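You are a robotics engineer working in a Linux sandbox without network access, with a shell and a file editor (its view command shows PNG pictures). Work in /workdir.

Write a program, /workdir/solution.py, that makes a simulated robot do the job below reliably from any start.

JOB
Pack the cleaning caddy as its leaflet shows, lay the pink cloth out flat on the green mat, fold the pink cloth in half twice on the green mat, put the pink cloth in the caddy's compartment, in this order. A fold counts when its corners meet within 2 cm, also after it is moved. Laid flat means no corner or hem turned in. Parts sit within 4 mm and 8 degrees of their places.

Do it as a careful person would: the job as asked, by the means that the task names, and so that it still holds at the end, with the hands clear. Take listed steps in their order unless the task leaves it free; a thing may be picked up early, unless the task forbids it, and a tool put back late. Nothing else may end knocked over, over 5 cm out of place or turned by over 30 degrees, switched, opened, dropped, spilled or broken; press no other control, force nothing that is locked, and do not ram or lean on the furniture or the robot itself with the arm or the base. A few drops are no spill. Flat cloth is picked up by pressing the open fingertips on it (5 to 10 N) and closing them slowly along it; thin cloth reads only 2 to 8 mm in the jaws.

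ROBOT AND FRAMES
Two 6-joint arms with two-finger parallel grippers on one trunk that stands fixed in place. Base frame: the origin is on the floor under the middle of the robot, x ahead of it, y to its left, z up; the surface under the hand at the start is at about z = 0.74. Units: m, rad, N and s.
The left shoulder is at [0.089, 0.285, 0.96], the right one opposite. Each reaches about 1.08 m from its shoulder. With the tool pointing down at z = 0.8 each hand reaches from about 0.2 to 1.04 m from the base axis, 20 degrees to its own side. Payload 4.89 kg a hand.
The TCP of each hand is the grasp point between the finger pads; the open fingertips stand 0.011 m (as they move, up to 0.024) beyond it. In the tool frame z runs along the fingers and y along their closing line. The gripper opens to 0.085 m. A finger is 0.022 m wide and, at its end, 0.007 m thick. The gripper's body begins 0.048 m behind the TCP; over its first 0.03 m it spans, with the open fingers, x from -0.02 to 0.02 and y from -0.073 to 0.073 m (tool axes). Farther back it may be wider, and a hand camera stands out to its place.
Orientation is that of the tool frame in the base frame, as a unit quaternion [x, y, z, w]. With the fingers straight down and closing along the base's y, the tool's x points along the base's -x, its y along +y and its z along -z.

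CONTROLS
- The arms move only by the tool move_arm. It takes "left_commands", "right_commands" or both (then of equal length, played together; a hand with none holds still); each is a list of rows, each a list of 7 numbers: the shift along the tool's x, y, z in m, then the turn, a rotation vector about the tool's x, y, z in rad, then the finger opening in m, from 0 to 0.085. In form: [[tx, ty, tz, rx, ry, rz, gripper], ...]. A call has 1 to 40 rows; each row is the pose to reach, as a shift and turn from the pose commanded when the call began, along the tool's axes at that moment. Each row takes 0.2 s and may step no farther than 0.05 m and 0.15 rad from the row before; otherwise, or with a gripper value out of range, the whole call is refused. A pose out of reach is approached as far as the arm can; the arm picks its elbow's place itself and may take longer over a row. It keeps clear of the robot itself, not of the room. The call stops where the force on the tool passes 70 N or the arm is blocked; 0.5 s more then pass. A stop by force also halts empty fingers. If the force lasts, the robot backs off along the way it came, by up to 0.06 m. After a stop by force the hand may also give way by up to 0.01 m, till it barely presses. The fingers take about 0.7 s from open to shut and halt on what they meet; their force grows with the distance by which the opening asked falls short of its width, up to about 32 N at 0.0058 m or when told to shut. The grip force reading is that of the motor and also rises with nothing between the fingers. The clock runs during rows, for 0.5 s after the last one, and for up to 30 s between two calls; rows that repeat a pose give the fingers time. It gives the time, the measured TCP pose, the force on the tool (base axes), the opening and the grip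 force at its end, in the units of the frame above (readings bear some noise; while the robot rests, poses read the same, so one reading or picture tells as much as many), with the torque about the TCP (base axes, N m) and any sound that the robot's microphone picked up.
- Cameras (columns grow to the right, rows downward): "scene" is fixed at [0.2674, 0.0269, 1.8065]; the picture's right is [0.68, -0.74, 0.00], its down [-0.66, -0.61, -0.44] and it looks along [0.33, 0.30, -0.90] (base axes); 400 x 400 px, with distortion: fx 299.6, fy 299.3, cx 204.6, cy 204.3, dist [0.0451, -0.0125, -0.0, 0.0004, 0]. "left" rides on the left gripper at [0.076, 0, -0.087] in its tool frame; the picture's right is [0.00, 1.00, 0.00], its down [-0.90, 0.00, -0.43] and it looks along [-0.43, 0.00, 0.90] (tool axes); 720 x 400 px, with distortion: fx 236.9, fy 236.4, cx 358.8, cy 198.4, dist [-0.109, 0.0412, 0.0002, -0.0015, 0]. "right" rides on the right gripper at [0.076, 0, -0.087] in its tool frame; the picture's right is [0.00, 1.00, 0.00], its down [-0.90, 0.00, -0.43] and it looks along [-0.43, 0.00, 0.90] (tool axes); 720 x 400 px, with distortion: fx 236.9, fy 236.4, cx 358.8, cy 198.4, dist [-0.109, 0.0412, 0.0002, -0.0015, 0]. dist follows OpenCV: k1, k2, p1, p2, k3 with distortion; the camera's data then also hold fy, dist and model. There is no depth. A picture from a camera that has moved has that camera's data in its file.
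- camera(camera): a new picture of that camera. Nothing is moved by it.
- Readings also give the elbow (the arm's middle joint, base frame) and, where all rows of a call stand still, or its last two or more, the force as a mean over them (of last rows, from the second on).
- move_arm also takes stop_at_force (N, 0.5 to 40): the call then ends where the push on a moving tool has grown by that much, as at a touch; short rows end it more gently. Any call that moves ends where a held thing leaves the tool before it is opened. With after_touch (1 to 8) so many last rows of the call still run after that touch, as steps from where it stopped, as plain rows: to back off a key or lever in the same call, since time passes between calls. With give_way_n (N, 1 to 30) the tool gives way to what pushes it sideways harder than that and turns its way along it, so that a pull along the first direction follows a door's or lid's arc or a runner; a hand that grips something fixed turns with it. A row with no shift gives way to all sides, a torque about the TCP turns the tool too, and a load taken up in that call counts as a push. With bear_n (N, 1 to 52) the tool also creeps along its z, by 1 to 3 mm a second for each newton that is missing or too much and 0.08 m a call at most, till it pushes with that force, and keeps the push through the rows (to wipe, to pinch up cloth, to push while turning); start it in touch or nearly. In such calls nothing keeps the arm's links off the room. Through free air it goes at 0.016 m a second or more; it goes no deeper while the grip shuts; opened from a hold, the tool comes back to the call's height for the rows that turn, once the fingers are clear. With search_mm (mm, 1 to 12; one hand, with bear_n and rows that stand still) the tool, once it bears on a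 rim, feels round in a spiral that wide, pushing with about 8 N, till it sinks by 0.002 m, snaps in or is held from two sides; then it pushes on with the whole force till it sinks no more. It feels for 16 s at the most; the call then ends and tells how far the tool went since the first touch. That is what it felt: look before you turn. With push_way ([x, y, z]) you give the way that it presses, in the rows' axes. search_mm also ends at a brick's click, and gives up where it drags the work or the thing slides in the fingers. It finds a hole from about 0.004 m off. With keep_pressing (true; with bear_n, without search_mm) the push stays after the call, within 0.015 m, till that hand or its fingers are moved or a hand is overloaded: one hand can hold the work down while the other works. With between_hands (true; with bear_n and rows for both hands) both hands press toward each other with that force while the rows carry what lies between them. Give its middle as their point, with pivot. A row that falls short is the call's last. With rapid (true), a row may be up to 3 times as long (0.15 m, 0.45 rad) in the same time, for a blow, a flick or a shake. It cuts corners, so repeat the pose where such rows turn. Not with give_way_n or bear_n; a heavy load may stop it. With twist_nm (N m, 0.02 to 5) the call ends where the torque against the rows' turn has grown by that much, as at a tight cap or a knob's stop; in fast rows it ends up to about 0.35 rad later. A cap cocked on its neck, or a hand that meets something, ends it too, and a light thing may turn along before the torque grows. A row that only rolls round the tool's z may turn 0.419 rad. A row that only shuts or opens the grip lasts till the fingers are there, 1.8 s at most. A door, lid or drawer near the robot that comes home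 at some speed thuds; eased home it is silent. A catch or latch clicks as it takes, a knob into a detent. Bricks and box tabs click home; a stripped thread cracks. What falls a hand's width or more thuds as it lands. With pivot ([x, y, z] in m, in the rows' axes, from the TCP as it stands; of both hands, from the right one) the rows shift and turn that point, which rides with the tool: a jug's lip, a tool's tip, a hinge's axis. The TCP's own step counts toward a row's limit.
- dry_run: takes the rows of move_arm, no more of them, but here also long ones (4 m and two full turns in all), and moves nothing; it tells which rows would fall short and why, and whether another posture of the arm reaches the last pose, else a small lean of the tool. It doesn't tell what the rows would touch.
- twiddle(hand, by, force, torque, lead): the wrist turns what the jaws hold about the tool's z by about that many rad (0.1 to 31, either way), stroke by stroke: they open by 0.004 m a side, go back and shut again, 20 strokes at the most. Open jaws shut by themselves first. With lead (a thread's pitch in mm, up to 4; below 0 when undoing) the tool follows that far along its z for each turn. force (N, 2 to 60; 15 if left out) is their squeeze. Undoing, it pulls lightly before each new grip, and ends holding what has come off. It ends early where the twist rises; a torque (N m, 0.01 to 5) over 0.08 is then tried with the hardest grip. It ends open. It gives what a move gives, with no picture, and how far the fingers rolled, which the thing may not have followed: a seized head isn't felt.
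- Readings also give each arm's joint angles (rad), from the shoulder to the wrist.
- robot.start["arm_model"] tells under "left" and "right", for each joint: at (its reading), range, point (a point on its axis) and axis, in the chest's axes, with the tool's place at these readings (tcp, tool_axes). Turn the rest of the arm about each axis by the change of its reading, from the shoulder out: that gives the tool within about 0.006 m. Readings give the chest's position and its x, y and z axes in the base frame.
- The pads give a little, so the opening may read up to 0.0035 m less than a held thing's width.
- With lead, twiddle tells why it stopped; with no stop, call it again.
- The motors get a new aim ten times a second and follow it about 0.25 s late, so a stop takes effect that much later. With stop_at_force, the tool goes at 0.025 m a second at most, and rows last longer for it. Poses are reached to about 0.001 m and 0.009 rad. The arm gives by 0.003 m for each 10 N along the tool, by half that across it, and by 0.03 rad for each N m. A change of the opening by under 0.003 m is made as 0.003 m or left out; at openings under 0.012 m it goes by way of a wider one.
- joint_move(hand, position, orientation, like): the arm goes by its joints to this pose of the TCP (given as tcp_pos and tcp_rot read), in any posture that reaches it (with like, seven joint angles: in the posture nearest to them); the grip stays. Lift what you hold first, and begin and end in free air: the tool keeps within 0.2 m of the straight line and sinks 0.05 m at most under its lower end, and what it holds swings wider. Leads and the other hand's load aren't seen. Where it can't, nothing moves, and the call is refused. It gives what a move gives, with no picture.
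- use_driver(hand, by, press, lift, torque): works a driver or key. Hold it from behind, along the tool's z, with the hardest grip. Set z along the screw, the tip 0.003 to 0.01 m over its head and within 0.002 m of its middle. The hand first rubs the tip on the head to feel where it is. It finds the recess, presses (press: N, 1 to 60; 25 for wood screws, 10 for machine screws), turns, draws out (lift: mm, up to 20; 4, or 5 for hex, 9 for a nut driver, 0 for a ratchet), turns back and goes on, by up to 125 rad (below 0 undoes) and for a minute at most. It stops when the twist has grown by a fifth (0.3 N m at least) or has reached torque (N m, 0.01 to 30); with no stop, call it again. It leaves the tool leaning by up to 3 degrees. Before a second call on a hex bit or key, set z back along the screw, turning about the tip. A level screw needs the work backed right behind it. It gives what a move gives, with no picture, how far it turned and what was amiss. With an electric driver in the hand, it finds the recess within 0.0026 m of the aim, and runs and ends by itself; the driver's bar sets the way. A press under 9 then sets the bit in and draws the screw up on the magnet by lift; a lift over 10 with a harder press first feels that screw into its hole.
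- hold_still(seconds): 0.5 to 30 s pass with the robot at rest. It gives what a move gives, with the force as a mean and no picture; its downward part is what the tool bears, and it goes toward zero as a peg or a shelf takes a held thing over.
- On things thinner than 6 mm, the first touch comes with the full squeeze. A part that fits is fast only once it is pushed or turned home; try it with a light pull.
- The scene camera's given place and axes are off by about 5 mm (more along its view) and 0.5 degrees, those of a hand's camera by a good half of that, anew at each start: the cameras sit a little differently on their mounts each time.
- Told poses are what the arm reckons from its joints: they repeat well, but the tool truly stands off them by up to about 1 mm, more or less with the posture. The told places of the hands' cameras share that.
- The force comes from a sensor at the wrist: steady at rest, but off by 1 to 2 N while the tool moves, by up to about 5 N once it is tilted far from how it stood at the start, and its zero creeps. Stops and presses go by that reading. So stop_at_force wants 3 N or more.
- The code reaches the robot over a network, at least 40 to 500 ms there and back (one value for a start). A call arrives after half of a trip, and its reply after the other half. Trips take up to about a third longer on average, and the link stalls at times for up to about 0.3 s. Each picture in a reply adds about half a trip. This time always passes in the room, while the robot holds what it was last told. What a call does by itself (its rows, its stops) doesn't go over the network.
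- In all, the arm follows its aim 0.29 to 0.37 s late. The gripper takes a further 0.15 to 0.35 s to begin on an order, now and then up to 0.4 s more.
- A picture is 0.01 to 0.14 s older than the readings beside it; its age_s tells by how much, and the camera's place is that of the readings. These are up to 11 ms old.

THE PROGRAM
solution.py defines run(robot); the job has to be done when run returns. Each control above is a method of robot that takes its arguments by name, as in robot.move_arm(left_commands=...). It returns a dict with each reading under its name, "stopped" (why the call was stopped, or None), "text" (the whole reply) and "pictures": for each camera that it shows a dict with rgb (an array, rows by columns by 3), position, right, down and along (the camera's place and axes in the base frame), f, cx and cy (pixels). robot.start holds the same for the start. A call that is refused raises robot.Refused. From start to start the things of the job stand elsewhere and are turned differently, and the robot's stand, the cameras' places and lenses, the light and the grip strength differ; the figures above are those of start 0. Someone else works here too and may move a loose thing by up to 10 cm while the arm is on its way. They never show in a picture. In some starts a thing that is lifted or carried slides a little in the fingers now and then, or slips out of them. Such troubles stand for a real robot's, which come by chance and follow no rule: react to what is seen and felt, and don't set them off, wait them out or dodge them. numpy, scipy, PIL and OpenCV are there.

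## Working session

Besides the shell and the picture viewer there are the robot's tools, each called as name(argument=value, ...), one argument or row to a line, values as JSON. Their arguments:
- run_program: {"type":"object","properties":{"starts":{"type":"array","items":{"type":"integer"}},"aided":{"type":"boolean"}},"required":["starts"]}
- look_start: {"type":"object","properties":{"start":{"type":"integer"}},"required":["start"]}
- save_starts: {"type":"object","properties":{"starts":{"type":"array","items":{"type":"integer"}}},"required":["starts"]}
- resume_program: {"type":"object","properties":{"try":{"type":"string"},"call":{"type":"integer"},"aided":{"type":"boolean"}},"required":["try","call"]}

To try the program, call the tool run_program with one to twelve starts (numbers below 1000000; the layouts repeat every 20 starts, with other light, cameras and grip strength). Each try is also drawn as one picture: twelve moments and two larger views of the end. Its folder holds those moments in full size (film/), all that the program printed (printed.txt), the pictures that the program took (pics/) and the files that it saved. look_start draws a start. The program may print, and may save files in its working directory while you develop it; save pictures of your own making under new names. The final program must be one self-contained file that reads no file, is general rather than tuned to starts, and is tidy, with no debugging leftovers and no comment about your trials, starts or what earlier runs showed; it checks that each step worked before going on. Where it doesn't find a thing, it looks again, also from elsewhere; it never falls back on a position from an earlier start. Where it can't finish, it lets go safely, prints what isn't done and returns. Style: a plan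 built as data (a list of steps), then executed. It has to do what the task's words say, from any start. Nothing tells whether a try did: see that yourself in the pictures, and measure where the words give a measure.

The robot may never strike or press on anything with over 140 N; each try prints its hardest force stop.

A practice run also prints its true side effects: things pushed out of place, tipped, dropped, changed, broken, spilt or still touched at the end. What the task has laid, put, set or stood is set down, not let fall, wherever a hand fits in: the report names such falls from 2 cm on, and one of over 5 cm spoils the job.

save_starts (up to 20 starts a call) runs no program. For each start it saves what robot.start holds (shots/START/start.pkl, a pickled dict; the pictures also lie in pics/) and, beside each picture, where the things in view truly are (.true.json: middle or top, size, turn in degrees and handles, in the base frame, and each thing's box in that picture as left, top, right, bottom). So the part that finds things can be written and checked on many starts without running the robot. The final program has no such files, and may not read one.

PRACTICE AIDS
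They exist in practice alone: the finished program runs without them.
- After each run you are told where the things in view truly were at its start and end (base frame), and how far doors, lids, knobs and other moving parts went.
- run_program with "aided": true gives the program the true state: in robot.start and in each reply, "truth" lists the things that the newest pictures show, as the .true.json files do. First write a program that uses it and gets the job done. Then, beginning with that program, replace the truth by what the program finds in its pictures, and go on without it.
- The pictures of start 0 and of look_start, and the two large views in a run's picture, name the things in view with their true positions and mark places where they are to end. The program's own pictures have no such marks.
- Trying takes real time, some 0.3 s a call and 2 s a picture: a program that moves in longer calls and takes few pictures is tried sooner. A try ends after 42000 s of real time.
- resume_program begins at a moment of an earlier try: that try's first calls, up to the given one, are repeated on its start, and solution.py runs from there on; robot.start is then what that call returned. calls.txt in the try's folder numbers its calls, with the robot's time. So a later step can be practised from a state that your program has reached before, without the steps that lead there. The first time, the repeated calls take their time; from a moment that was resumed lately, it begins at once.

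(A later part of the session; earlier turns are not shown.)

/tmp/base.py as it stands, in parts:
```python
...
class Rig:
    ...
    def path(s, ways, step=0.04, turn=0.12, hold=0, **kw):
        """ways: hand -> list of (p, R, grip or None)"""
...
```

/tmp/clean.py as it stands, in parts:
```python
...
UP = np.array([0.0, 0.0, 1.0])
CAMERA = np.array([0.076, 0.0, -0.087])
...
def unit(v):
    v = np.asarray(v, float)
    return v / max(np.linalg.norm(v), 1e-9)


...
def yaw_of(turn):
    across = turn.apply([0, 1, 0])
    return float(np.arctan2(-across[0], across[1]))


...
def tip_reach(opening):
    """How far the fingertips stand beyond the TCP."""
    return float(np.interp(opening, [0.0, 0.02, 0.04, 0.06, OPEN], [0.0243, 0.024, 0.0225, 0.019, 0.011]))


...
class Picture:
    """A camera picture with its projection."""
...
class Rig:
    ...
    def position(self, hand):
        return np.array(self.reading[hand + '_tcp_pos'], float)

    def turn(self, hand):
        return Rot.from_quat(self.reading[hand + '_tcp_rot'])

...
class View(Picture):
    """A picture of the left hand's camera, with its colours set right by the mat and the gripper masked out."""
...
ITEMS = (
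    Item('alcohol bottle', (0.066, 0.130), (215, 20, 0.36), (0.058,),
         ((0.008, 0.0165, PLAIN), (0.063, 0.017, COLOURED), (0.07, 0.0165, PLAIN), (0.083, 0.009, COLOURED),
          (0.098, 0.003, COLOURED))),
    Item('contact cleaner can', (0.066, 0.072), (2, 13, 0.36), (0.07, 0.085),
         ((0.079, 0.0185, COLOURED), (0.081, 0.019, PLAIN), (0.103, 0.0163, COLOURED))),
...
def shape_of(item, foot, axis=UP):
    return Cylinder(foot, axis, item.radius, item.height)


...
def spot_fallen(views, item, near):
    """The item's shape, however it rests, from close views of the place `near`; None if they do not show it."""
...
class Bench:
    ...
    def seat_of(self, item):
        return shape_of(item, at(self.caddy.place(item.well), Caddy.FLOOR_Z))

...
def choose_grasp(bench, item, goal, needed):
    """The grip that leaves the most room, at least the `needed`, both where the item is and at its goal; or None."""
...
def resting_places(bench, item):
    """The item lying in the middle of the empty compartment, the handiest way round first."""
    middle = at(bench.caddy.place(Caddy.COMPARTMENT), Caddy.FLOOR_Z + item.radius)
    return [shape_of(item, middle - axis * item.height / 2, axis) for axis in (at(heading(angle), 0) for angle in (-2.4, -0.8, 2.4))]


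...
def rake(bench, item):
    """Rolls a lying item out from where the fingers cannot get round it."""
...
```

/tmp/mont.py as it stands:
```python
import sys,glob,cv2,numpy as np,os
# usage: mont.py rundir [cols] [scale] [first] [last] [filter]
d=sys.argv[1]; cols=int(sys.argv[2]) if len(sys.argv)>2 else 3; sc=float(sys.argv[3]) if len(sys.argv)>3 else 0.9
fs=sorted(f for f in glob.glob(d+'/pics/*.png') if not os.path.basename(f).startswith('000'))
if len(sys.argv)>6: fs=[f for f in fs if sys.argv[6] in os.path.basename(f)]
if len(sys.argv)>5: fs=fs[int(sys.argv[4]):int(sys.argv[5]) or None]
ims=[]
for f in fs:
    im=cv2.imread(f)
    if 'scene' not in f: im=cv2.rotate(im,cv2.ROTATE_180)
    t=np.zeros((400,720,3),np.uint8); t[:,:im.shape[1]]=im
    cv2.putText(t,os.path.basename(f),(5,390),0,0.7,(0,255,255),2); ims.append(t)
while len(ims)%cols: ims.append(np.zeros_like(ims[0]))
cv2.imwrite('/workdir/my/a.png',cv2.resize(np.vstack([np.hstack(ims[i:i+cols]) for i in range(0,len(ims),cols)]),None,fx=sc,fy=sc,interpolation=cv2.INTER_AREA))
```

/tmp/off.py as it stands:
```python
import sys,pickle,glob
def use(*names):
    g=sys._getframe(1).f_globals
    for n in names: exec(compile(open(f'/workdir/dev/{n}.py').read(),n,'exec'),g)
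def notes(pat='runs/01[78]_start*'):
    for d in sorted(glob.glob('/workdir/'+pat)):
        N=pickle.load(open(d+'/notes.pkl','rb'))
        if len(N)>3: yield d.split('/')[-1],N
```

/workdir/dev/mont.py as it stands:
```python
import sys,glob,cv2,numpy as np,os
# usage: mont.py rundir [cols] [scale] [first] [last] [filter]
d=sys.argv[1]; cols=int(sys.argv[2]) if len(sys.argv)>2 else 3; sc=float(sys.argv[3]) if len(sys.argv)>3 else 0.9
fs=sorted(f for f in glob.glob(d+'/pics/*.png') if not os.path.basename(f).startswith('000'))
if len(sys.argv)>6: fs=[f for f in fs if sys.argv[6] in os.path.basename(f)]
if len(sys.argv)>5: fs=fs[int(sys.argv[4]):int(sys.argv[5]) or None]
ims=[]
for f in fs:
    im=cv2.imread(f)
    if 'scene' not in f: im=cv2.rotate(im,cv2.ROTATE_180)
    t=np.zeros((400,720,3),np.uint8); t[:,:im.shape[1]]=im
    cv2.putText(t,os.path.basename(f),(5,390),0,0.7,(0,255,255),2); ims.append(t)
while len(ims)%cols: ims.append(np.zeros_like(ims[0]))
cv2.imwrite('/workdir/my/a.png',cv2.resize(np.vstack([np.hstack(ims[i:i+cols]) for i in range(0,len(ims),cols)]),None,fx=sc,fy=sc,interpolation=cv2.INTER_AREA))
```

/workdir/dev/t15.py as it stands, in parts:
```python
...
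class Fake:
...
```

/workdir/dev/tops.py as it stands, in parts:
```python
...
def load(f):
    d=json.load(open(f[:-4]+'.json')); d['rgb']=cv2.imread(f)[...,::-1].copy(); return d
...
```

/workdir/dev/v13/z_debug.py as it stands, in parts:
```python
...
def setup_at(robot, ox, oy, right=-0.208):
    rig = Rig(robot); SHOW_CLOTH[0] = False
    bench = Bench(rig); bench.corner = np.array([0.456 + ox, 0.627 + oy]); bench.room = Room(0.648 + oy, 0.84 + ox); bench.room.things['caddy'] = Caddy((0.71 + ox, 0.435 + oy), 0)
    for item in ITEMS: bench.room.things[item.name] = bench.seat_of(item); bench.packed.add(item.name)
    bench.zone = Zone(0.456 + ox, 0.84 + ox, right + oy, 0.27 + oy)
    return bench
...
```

View /workdir/my/a.png

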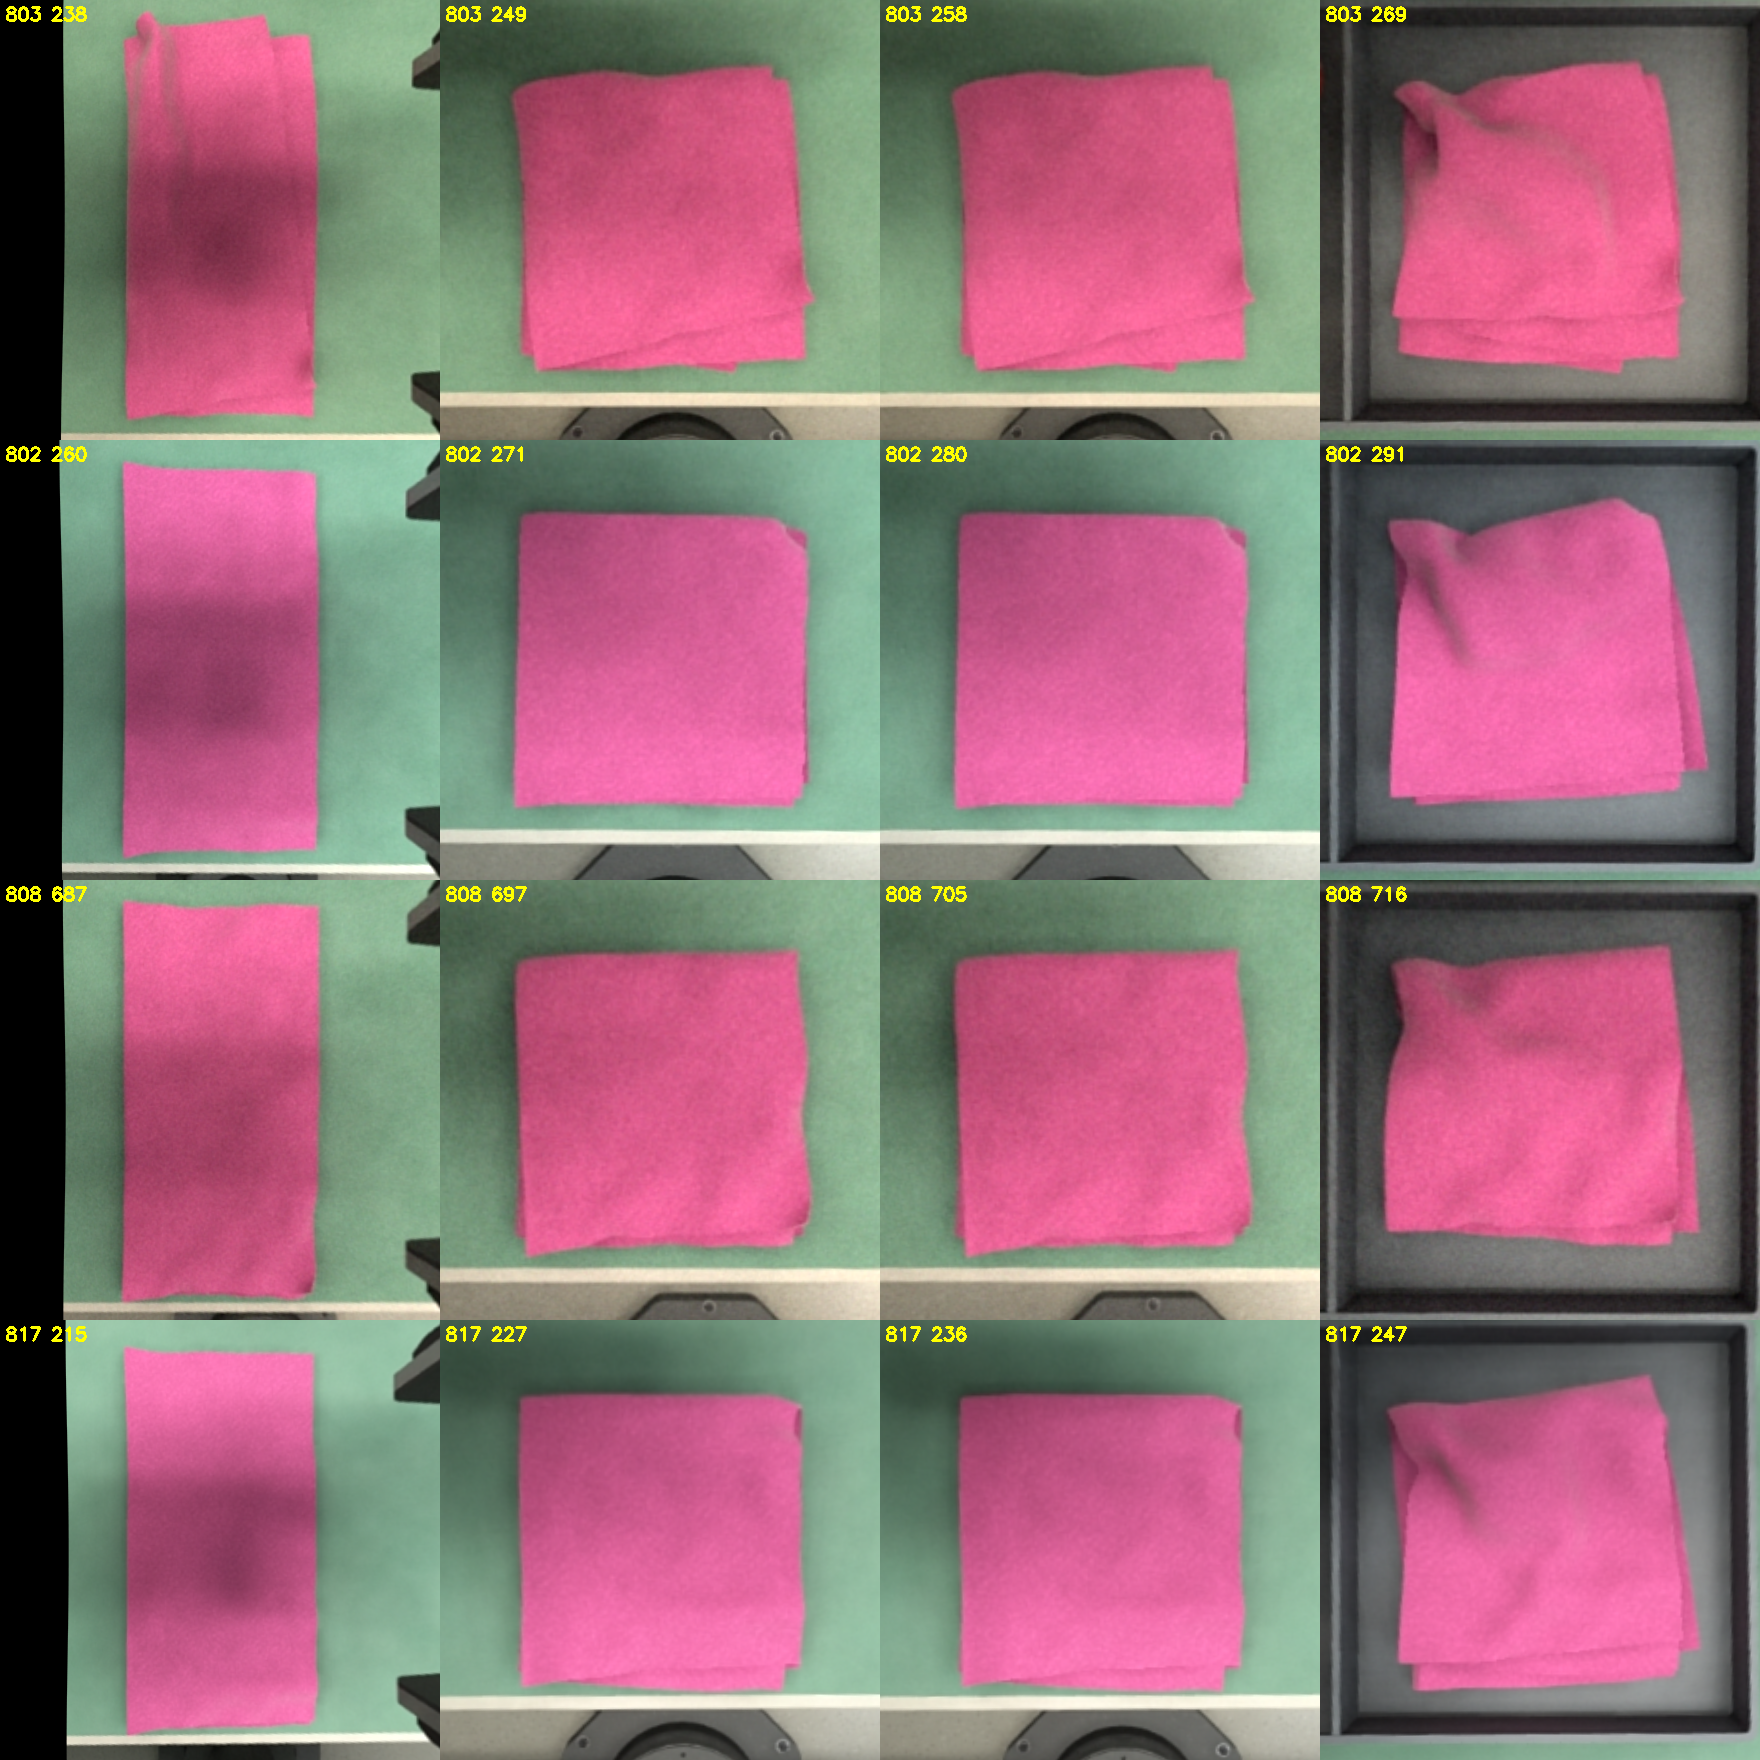

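```bash
cd /workdir; sed -n 70,175p runs/056_start807/calls.txt | awk '{printf "%s:%s:%s ", $1,$2,substr($4,1,4)}'; echo; ls runs/056_start807/pics/*left.png | xargs -n1 basename | cut -c1-3 | tr '\n' ' '; python3 dev/mont.py runs/056_start807 4 0.65 17 37; cat dev/t30.py
```

```text
70:119.0:move 71:119.1:came 72:121.5:dry_ 73:127.5:move 74:128.9:move 75:129.0:came 76:130.3:move 77:134.3:move 78:134.4:came 79:136.6:move 80:137.9:move 81:139.8:move 82:141.2:move 83:142.2:move 84:145.2:move 85:145.3:came 86:146.8:move 87:146.9:came 88:149.7:move 89:149.8:came 90:151.3:move 91:151.4:came 92:153.1:move 93:153.1:came 94:175.2:move 95:176.2:move 96:179.8:move 97:181.4:move 98:187.9:move 99:193.2:move 100:194.6:move 101:196.2:move 102:199.3:move 103:200.7:move 104:206.9:move 105:207.9:move 106:208.0:came 107:209.7:move 108:209.8:came 109:212.6:move 110:212.7:came 111:214.2:move 112:214.3:came 113:216.0:move 114:216.1:came 115:242.2:move 116:243.6:move 117:245.3:move 118:248.4:move 119:249.8:move 120:254.5:move 121:254.6:came 122:256.4:move 123:256.6:came 124:259.4:move 125:259.5:came 126:261.0:move 127:261.1:came 128:262.8:move 129:262.9:came 130:288.5:move 131:289.8:move 132:291.6:move 133:294.7:move 134:296.1:move 135:300.8:move 136:300.8:came 137:302.6:move 138:302.7:came 139:305.5:move 140:305.6:came 141:307.2:move 142:307.4:came 143:309.1:move 144:309.1:came 145:335.9:move 146:337.2:move 147:338.9:move 148:342.0:move 149:343.4:move 150:348.0:move 151:348.1:came 152:349.8:move 153:349.9:came 154:352.7:move 155:352.8:came 156:354.3:move 157:354.4:came 158:356.2:move 159:356.2:came 160:382.6:move 161:384.0:move 162:385.8:move 163:388.9:move 164:390.3:move 165:395.0:move 166:395.1:came 167:396.8:move 168:396.9:came 169:399.8:move 170:399.9:came 171:401.4:move 172:401.5:came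 173:403.2:move 174:403.3:came 175:427.9:move 
000 002 005 007 011 014 018 023 027 033 039 043 047 052 054 062 066 069 075 079 088 093 097 105 107 110 112 114 130 132 135 137 139 147 150 152 154 156 164 166 169 171 173 181 183 185 188 190 198 200 202 204 207 212 214 216 218 220 230 232 234 236 239 249 251 253 255 257 265 267 269 271 273 278 280 282 284 286 294 296 298 300 302 307 309 311 313 315 320 322 324 326 328 338 340 342 344 346 354 356 358 360 362 367 369 371 373 375 383 385 387 389 391 395 397 399 401 403 import sys; sys.path.insert(0,'/workdir/dev')
import t15; from t15 import *
t15.log=lambda *a: out.append(' '.join(map(str,a)).strip())
t15.note_lifted=lambda *a: None
rng=np.random.default_rng(int(sys.argv[1])); out=[]
L=[(0,0),(-.05,-.05),(0,.05),(.1,.1),(.1,.05),(.05,.05),(-.05,.1),(-.1,-.05),(0,-.05),(-.1,.1),(-.05,0),(-.1,.05)]
def make(ox,oy,k):
    bench=setup_at(Fake([0.5,0.3,1.1]),ox,oy)
    for it in ITEMS[k:]: del bench.room.things[it.name]
    return bench
if sys.argv[2]=='rest':
    for ox,oy in L:
        row=[]
        for k,item in enumerate(ITEMS):
            bench=make(ox,oy,k); bench.room.things[item.name]=resting_places(bench,item)[int(sys.argv[1])]; g=choose_grasp(bench,item,bench.seat_of(item),0.0)
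            row.append('-' if g is None else '%.2f/%d'%(np.arccos(-g.turn.apply(UP)[2]),1000*room_for(bench.rig,bench.room,'left',Held.tcp_for(type('H',(),dict(foot=g.turn.inv().apply(bench.room.things[item.name].foot-g.position)))(),bench.seat_of(item).foot,Caddy.FLOOR_Z,g.end_turn),g.end_turn,g.opening-0.006,skip=[item.name])[0]))
        print(ox,oy,row)
    sys.exit()
for n in range(int(sys.argv[2])):
    ox,oy=L[rng.integers(12)]; k=rng.integers(6); item=ITEMS[k]; bench=make(ox,oy,k); out.clear()
    while True:
        axis=at(heading(rng.uniform(-np.pi,np.pi)),0); xy=np.array([rng.uniform(0.48,0.81)+ox,rng.uniform(0.2,0.63)+oy])
        for z in (MAT_Z,Caddy.FLOOR_Z,Caddy.RIM_Z):
            pts=at(xy,z+item.radius)+np.linspace(-.5,.5,7)[:,None]*item.height*axis
            ok=bench.room.clearance(pts[None],np.full(7,item.radius))[0]>-0.0005
            if z==Caddy.FLOOR_Z: ok&=np.abs(bench.caddy.own(xy)-Caddy.COMPARTMENT).max()<0.1
            if z==MAT_Z: ok&=(np.abs(bench.caddy.own(xy))-Caddy.HALF).max()>0
            if z==Caddy.RIM_Z: ok&=abs(bench.caddy.own(xy)[0])<0.1 and 0.04<bench.caddy.own(xy)[1]<0.16
            if ok: break
        if ok: break
    shape=shape_of(item,pts[0],axis)
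    if n%10==9: shape=shape_of(item,at((0.53+ox,xy[1]),MAT_Z+item.height),-UP); z=0
    bench.room.things[item.name]=shape; t=time.time()
    peeks=sum(room_for(bench.rig,bench.room,'left',at(shape.middle[:2]+s,zz),down(y,p),OPEN).min()>-0.002 for s,zz,y,p in PEEKS)
    d=choose_grasp(bench,item,bench.seat_of(item),-0.002); g=d or next(filter(None,(choose_grasp(bench,item,q,-0.002) for q in resting_places(bench,item))),None)
    try:
        if g:
            travel(bench.rig,bench.room,'left',g.position+g.rise,g.turn,g.opening); bench.rig.go('left',g.position,g.turn)
            if d:
                held=take(bench,item,g); travel(bench.rig,bench.room,'left',held.tcp_for(bench.caddy.place(item.well),MAT_Z+0.14,g.end_turn),g.end_turn,load=held.balls)
            else: lay_ready(bench,item,g)
        else: rake(bench,item)
        bench.look=lambda: 1
        if not any(bench.views(bench.corner,LOOKOUTS)): out.append('NO LOOKOUT')
    except Trouble as e: out.append('TROUBLE %s'%e)
    print((ox,oy),item.name[:7],(shape.middle[:2]-[ox,oy]).round(2),z,'h%.1f'%angle_of(axis),'peeks',peeks,'direct' if d else 'relay' if g else 'rake',*out,'%.0fs'%(time.time()-t))
```

View /workdir/my/a.png

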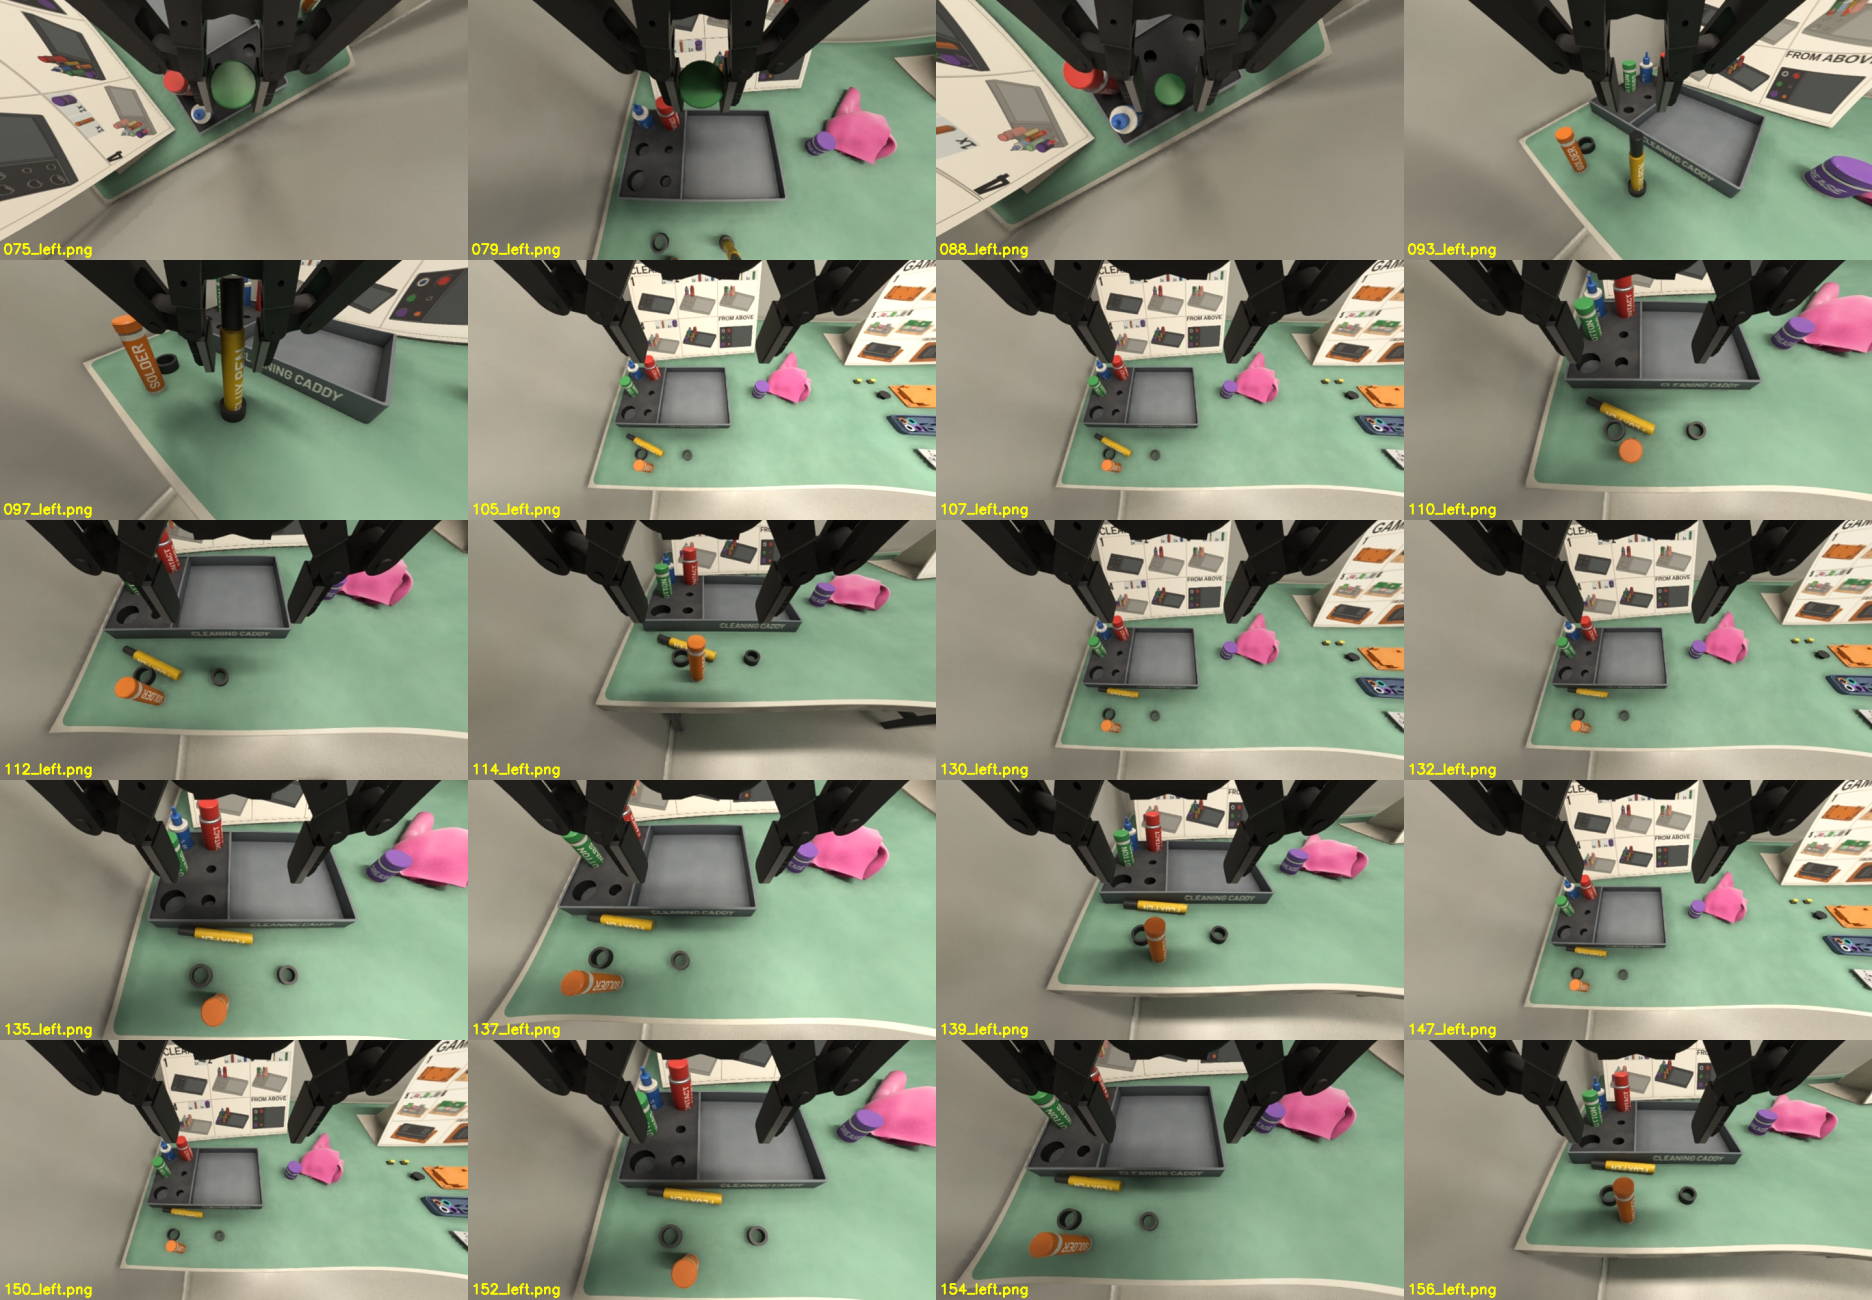

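```bash
cd /workdir; cat dev/t15.py; cat dev/base.py | head -30; cat dev/mk.sh; cat runs/056_start807/printed.txt | head -5; for i in 114 130 132 135 139; do python3 -c "
import json;d=json.load(open('runs/056_start807/pics/${i}_left.json'));print($i,d['position'])"; done
```

```text
import sys,os; sys.path.insert(0,'/workdir/dev'); os.chdir('/tmp')
from off import *
use('a_core','b_room','c_sight','d_items','f_bench','g_pack','h_outline','i_cloth','j_fold','z_debug')
log=lambda *a: print(*a) if any(k in str(a[0]) for k in ('CHOICE','lanes','leeway','no way')) else None
class Fake:
    def __init__(s,tcp):
        s.start={'arm_model':MODEL,'chest position':[0,0,0.96],'chest axes':np.eye(3),'left_tcp_pos':tcp,'left_tcp_rot':[0,1,0,0],'right_tcp_pos':[0.4369,-0.279,1.06],'right_tcp_rot':[0,1,0,0],'left_grip_width':0.085,'right_grip_width':0.085}; s.n=0; s.truth={}
    def dry_run(s,**kw): return {'text':'every row is in reach'}
    def move_arm(s,**kw):
        r=dict(s.start); r['stopped']=None
        for h in HANDS:
            if h+'_commands' in kw:
                rows=np.array(kw[h+'_commands']); assert len(rows)<=40
                if kw.get('stop_at_force')==4: rows=rows[:8]; r['stopped']='force'
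                d=np.diff(np.r_[np.zeros((1,3)),rows[:,:3]],axis=0); assert np.linalg.norm(d,axis=1).max()<=(0.15 if kw.get('rapid') else 0.05)
                Rr=Rot.from_quat(r[h+'_tcp_rot']); r[h+'_tcp_pos']=np.array(r[h+'_tcp_pos'])+Rr.apply(rows[-1,:3]); r[h+'_tcp_rot']=(Rr*Rot.from_rotvec(rows[-1,3:6])).as_quat(); r[h+'_grip_width']=max(rows[-1,6],0.0035)
        s.start=r; return r
def setup(r):
    rig=Rig(Fake(r['tcp'])); bench=Bench(rig); z=r['zone']; bench.corner=np.array([z['front'],z['left']+0.357]); bench.room=Room(bench.corner[1]+0.021,z['front']+float(os.environ.get('BACK',0.39))); bench.room.things['caddy']=Caddy((z['front']+0.253,z['left']+0.165),0)
    for item in ITEMS: bench.room.things[item.name]=bench.seat_of(item)
    bench.zone=Zone(z['front'],bench.room.boards_x,z['right'],z['left']); rig.robot.truth={'pink cloth':r['truth']}
    bench.view=View(r['pic'],r['tcp'],Rot.from_quat(r['quat']),r['width']); return bench
if __name__=='__main__':
  for a in sys.argv[1:]:
    d,ks=a.split(':'); R=pickle.load(open(glob.glob('/workdir/runs/*'+d+'/cloth.pkl')[-1],'rb'))
    for k in ks.split(','):
        r=R[int(k)]; bench=setup(r); o=spot_cloth(bench.view); record(bench,o)
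        t=time.time(); routine,plan,held=next_move(bench,o,[],False,False); print(d,k,'front %.2f'%bench.zone.front,routine.__name__,{h:round(float(b),2) for h,b in held.items()},round(time.time()-t,1),'s')
        try: routine(bench,*plan)
        except Trouble as e: print(e)
import numpy as np, cv2, time
from scipy.spatial.transform import Rotation as Rot

MAT_Z = 0.74

def down(yaw=0.0, pitch=0.0):
    """pitch>0: tool points toward heading yaw (camera below); pitch<0: camera on top"""
    return Rot.from_euler('z', yaw) * Rot.from_euler('y', -pitch) * Rot.from_quat([0, 1, 0, 0])

class Rig:
    def __init__(s, robot):
        s.r = robot; s.last = robot.start
        s.grip = {h: (0.085 if s.last[h + '_grip_width'] > 0.08 else 0.0 if s.last[h + '_gripper_force'] > 10 else s.last[h + '_grip_width']) for h in ('left', 'right')}
        s.truth = robot.start.get('truth')
    def pose(s, h):
        return np.array(s.last[h + '_tcp_pos']), Rot.from_quat(s.last[h + '_tcp_rot'])
    def width(s, h): return s.last[h + '_grip_width']
    def path(s, ways, step=0.04, turn=0.12, hold=0, **kw):
        """ways: hand -> list of (p, R, grip or None)"""
        hands = list(ways); cur = {h: (*s.pose(h), s.grip[h]) for h in hands}; poses = {h: [] for h in hands}
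        for k in range(len(ways[hands[0]])):
            n = 1
            for h in hands:
                p, R, g = ways[h][k]; p0, R0, g0 = cur[h]
                n = max(n, int(np.ceil(np.linalg.norm(np.array(p) - p0) / step)), int(np.ceil((R0.inv() * R).magnitude() / turn)))
            for h in hands:
                p, R, g = ways[h][k]; p0, R0, g0 = cur[h]; g = g0 if g is None else g
                w = (R0.inv() * R).as_rotvec()
                for i in range(1, n + 1):
                    poses[h].append((p0 + (np.array(p) - p0) * i / n, R0 * Rot.from_rotvec(w * i / n), g))
#!/bin/bash
cd /workdir/dev; cat a_core.py b_room.py c_sight.py d_items.py f_bench.py g_pack.py "$@" > ../solution.py; python3 -m pyflakes ../solution.py 2>/dev/null || python3 -m py_compile ../solution.py
Could not pack the flux pen: stopped in row 6 (left hand): the held thing left the tool; the commanded pose is now the measured one.
Could not pack the flux pen: no clear way for the left hand.
Could not pack the flux pen: no clear way for the left hand.
Could not pack the flux pen: no clear way for the left hand.
Could not pack the flux pen: no clear way for the left hand.
114 [0.4201, 0.5266, 0.9663]
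130 [0.522, 0.3988, 1.1791]
132 [0.5221, 0.3991, 1.1791]
135 [0.5742, 0.5158, 0.9871]
139 [0.4552, 0.5178, 0.9655]
```

View /workdir/runs/056_start807/film.png

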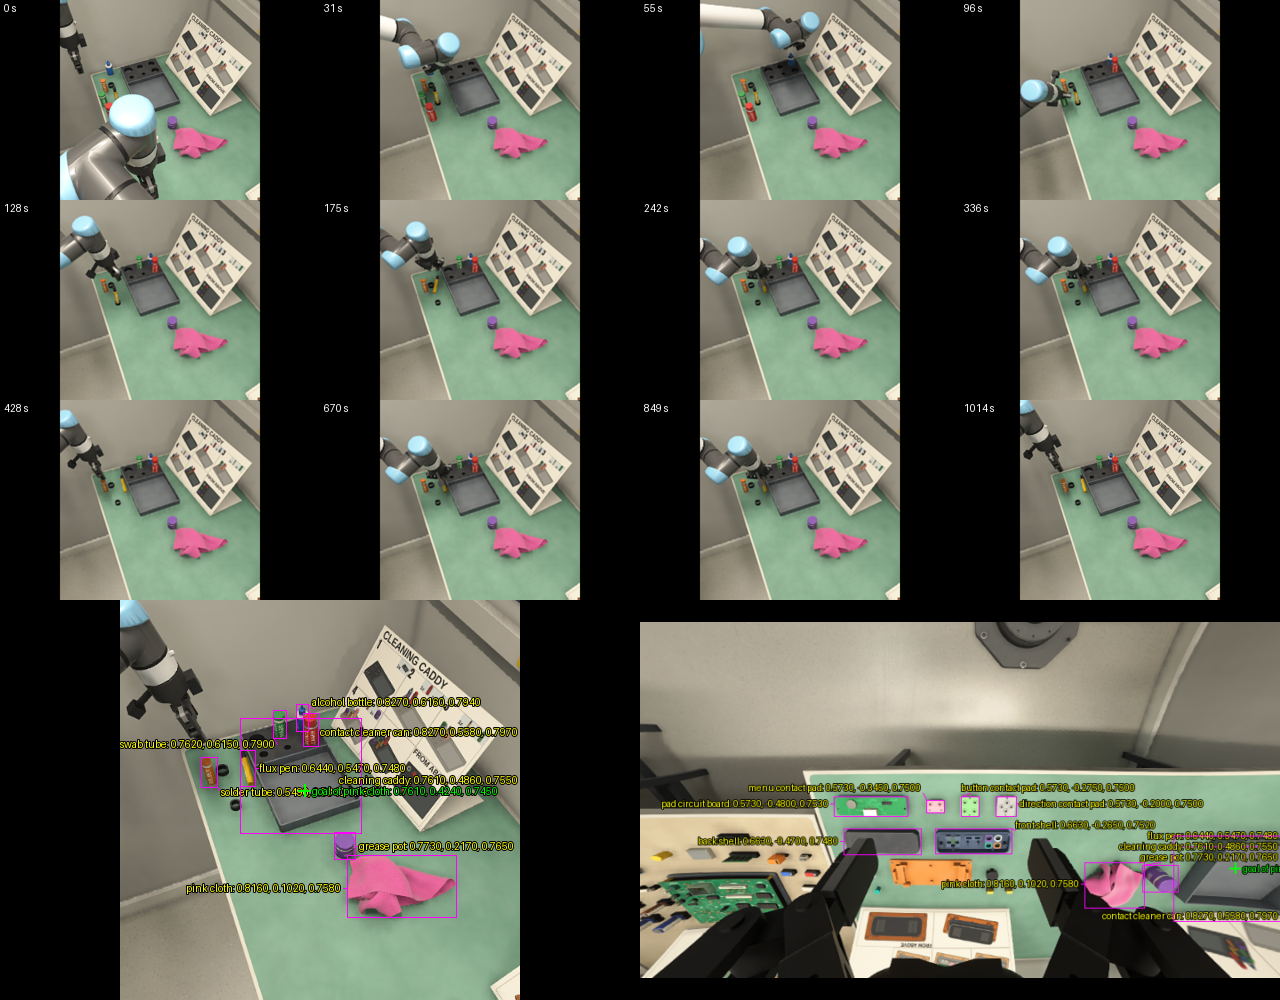

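```bash
cd /workdir; cat dev/off.py; cat > dev/t40.py <<'EOF'
import sys; sys.path.insert(0,'/workdir/dev')
import t15; from t15 import *
t15.log=lambda *a: print(*a)
t15.note_lifted=lambda *a: None
import json
def pic(f):
    d=json.load(open(f[:-4]+'.json')); d['rgb']=cv2.imread(f)[...,::-1].copy(); p=Picture(d)
    ax=p.axes; y=ax[:,0]; x=-0.9*ax[:,1]-0.43*ax[:,2]; x=unit(x-y*(x@y)); R=Rot.from_matrix(np.array([x,y,np.cross(x,y)]).T)
    return View(d,p.position-R.apply(CAMERA),R,0.085)
item=ITEMS[3]
for ids,near in (((110,112,114),(0.6,0.545)),((135,137,139),(0.644,0.547)),((152,154,156),(0.644,0.547)),((399,401,403),(0.644,0.547))):
    bench=setup_at(Fake([0.5,0.5,0.95]),0.05,0.05)
    for it in ITEMS[3:]: del bench.room.things[it.name]
    bench.room.things['solder tube']=shape_of(ITEMS[5],(0.549,0.534,0.74)); bench.room.things['grease pot']=shape_of(ITEMS[4],(0.773,0.217,0.74))
    t=time.time(); shape=spot_fallen([pic('/workdir/runs/056_start807/pics/%d_left.png'%i) for i in ids],item,np.array(near))
    print(ids,shape.middle.round(3),shape.axis.round(2),round(time.time()-t,1))
    bench.room.things[item.name]=shape
    for goal in [bench.seat_of(item)]+resting_places(bench,item):
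        g=choose_grasp(bench,item,goal,-0.002); print('  grasp',g and (g.position.round(3),g.turn.apply(UP).round(2),g.end_turn.apply(UP).round(2)))
    go=bench.rig.go
    def spy(hand,p,*a,**k): print('   go tip',(np.array(p)+bench.rig.turn(hand).apply(UP)*tip_reach(0)).round(3),bench.rig.turn(hand).apply(UP).round(2),round(yaw_of(bench.rig.turn(hand)),2),k); return go(hand,p,*a,**k)
    bench.rig.go=spy
    try: rake(bench,item)
    except Trouble as e: print(e)
EOF
python3 dev/t40.py
```

```text
import sys,pickle,glob
def use(*names):
    g=sys._getframe(1).f_globals
    for n in names: exec(compile(open(f'/workdir/dev/{n}.py').read(),n,'exec'),g)
def notes(pat='runs/01[78]_start*'):
    for d in sorted(glob.glob('/workdir/'+pat)):
        N=pickle.load(open(d+'/notes.pkl','rb'))
        if len(N)>3: yield d.split('/')[-1],N
   fits [2623, 2623, 2624, 2173, 2183, 2107]
   agreements [0.76, 0.71, 0.38]
(110, 112, 114) [0.608 0.556 0.754] [0.4  0.92 0.  ] 8.9
  grasp None
  grasp (array([0.612, 0.566, 0.773]), array([ 0.13,  0.3 , -0.95]), array([-0.24, -0.22, -0.95]))
  grasp (array([0.612, 0.566, 0.773]), array([ 0.13,  0.3 , -0.95]), array([ 0.23, -0.23, -0.95]))
  grasp (array([0.612, 0.566, 0.773]), array([ 0.13,  0.3 , -0.95]), array([-0.24,  0.22, -0.95]))
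   RAKE 0.016 0.0175 [-0.92  0.4   0.  ]
   go tip [0.624 0.549 0.769] [ 0.    0.39 -0.92] 2.7 {'step': 0.02}
   go tip [0.624 0.549 0.75 ] [-0.    0.39 -0.92] 2.7 {'step': 0.003, 'stop_at_force': 3}
   go tip [0.592 0.563 0.75 ] [-0.    0.39 -0.92] 2.7 {'step': 0.003, 'bear_n': 3}
   go tip [0.592 0.563 0.82 ] [-0.    0.39 -0.92] 2.7 {'step': 0.025}
   fits [3524, 3532, 3533, 3076, 3096, 3099]
   agreements [0.8, 0.84, 0.7]
(135, 137, 139) [0.644 0.542 0.755] [0.07 0.98 0.18] 4.9
  grasp None
  grasp None
  grasp None
  grasp None
   RAKE 0.005 0.0175 [-1.    0.08  0.  ]
   go tip [0.66  0.511 0.765] [ 0.  0. -1.] 3.07 {'step': 0.02}
   go tip [0.66  0.511 0.746] [ 0.  0. -1.] 3.07 {'step': 0.003, 'stop_at_force': 3}
   go tip [0.625 0.514 0.746] [ 0.  0. -1.] 3.07 {'step': 0.003, 'bear_n': 3}
   go tip [0.625 0.514 0.816] [ 0.  0. -1.] 3.07 {'step': 0.025}
   fits [3517, 3521, 3527, 3119, 3119, 3101]
   agreements [0.8, 0.79, 0.7]
(152, 154, 156) [0.644 0.545 0.756] [0.07 0.99 0.16] 5.0
  grasp None
  grasp None
  grasp None
  grasp None
   RAKE 0.003 0.0044 [-1.    0.07  0.  ]
   go tip [0.649 0.544 0.779] [ 0.28  0.27 -0.92] 3.12 {'step': 0.02}
   go tip [0.649 0.544 0.76 ] [ 0.28  0.27 -0.92] 3.12 {'step': 0.003, 'stop_at_force': 3}
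   go tip [0.614 0.547 0.76 ] [ 0.28  0.27 -0.92] 3.12 {'step': 0.003, 'bear_n': 3}
   go tip [0.614 0.547 0.83 ] [ 0.28  0.27 -0.92] 3.12 {'step': 0.025}
   fits [3456, 3470, 3472, 3029, 3065, 3055]
   agreements [0.81, 0.79, 0.72]
(399, 401, 403) [0.644 0.543 0.757] [0.06 0.99 0.15] 6.5
  grasp None
  grasp None
  grasp None
  grasp None
   RAKE 0.009 0.0175 [-1.    0.06  0.  ]
   go tip [0.659 0.513 0.767] [ 0.  0. -1.] 3.08 {'step': 0.02}
   go tip [0.659 0.513 0.748] [ 0.  0. -1.] 3.08 {'step': 0.003, 'stop_at_force': 3}
   go tip [0.624 0.515 0.748] [ 0.  0. -1.] 3.08 {'step': 0.003, 'bear_n': 3}
   go tip [0.624 0.515 0.818] [ 0.  0. -1.] 3.08 {'step': 0.025}
```

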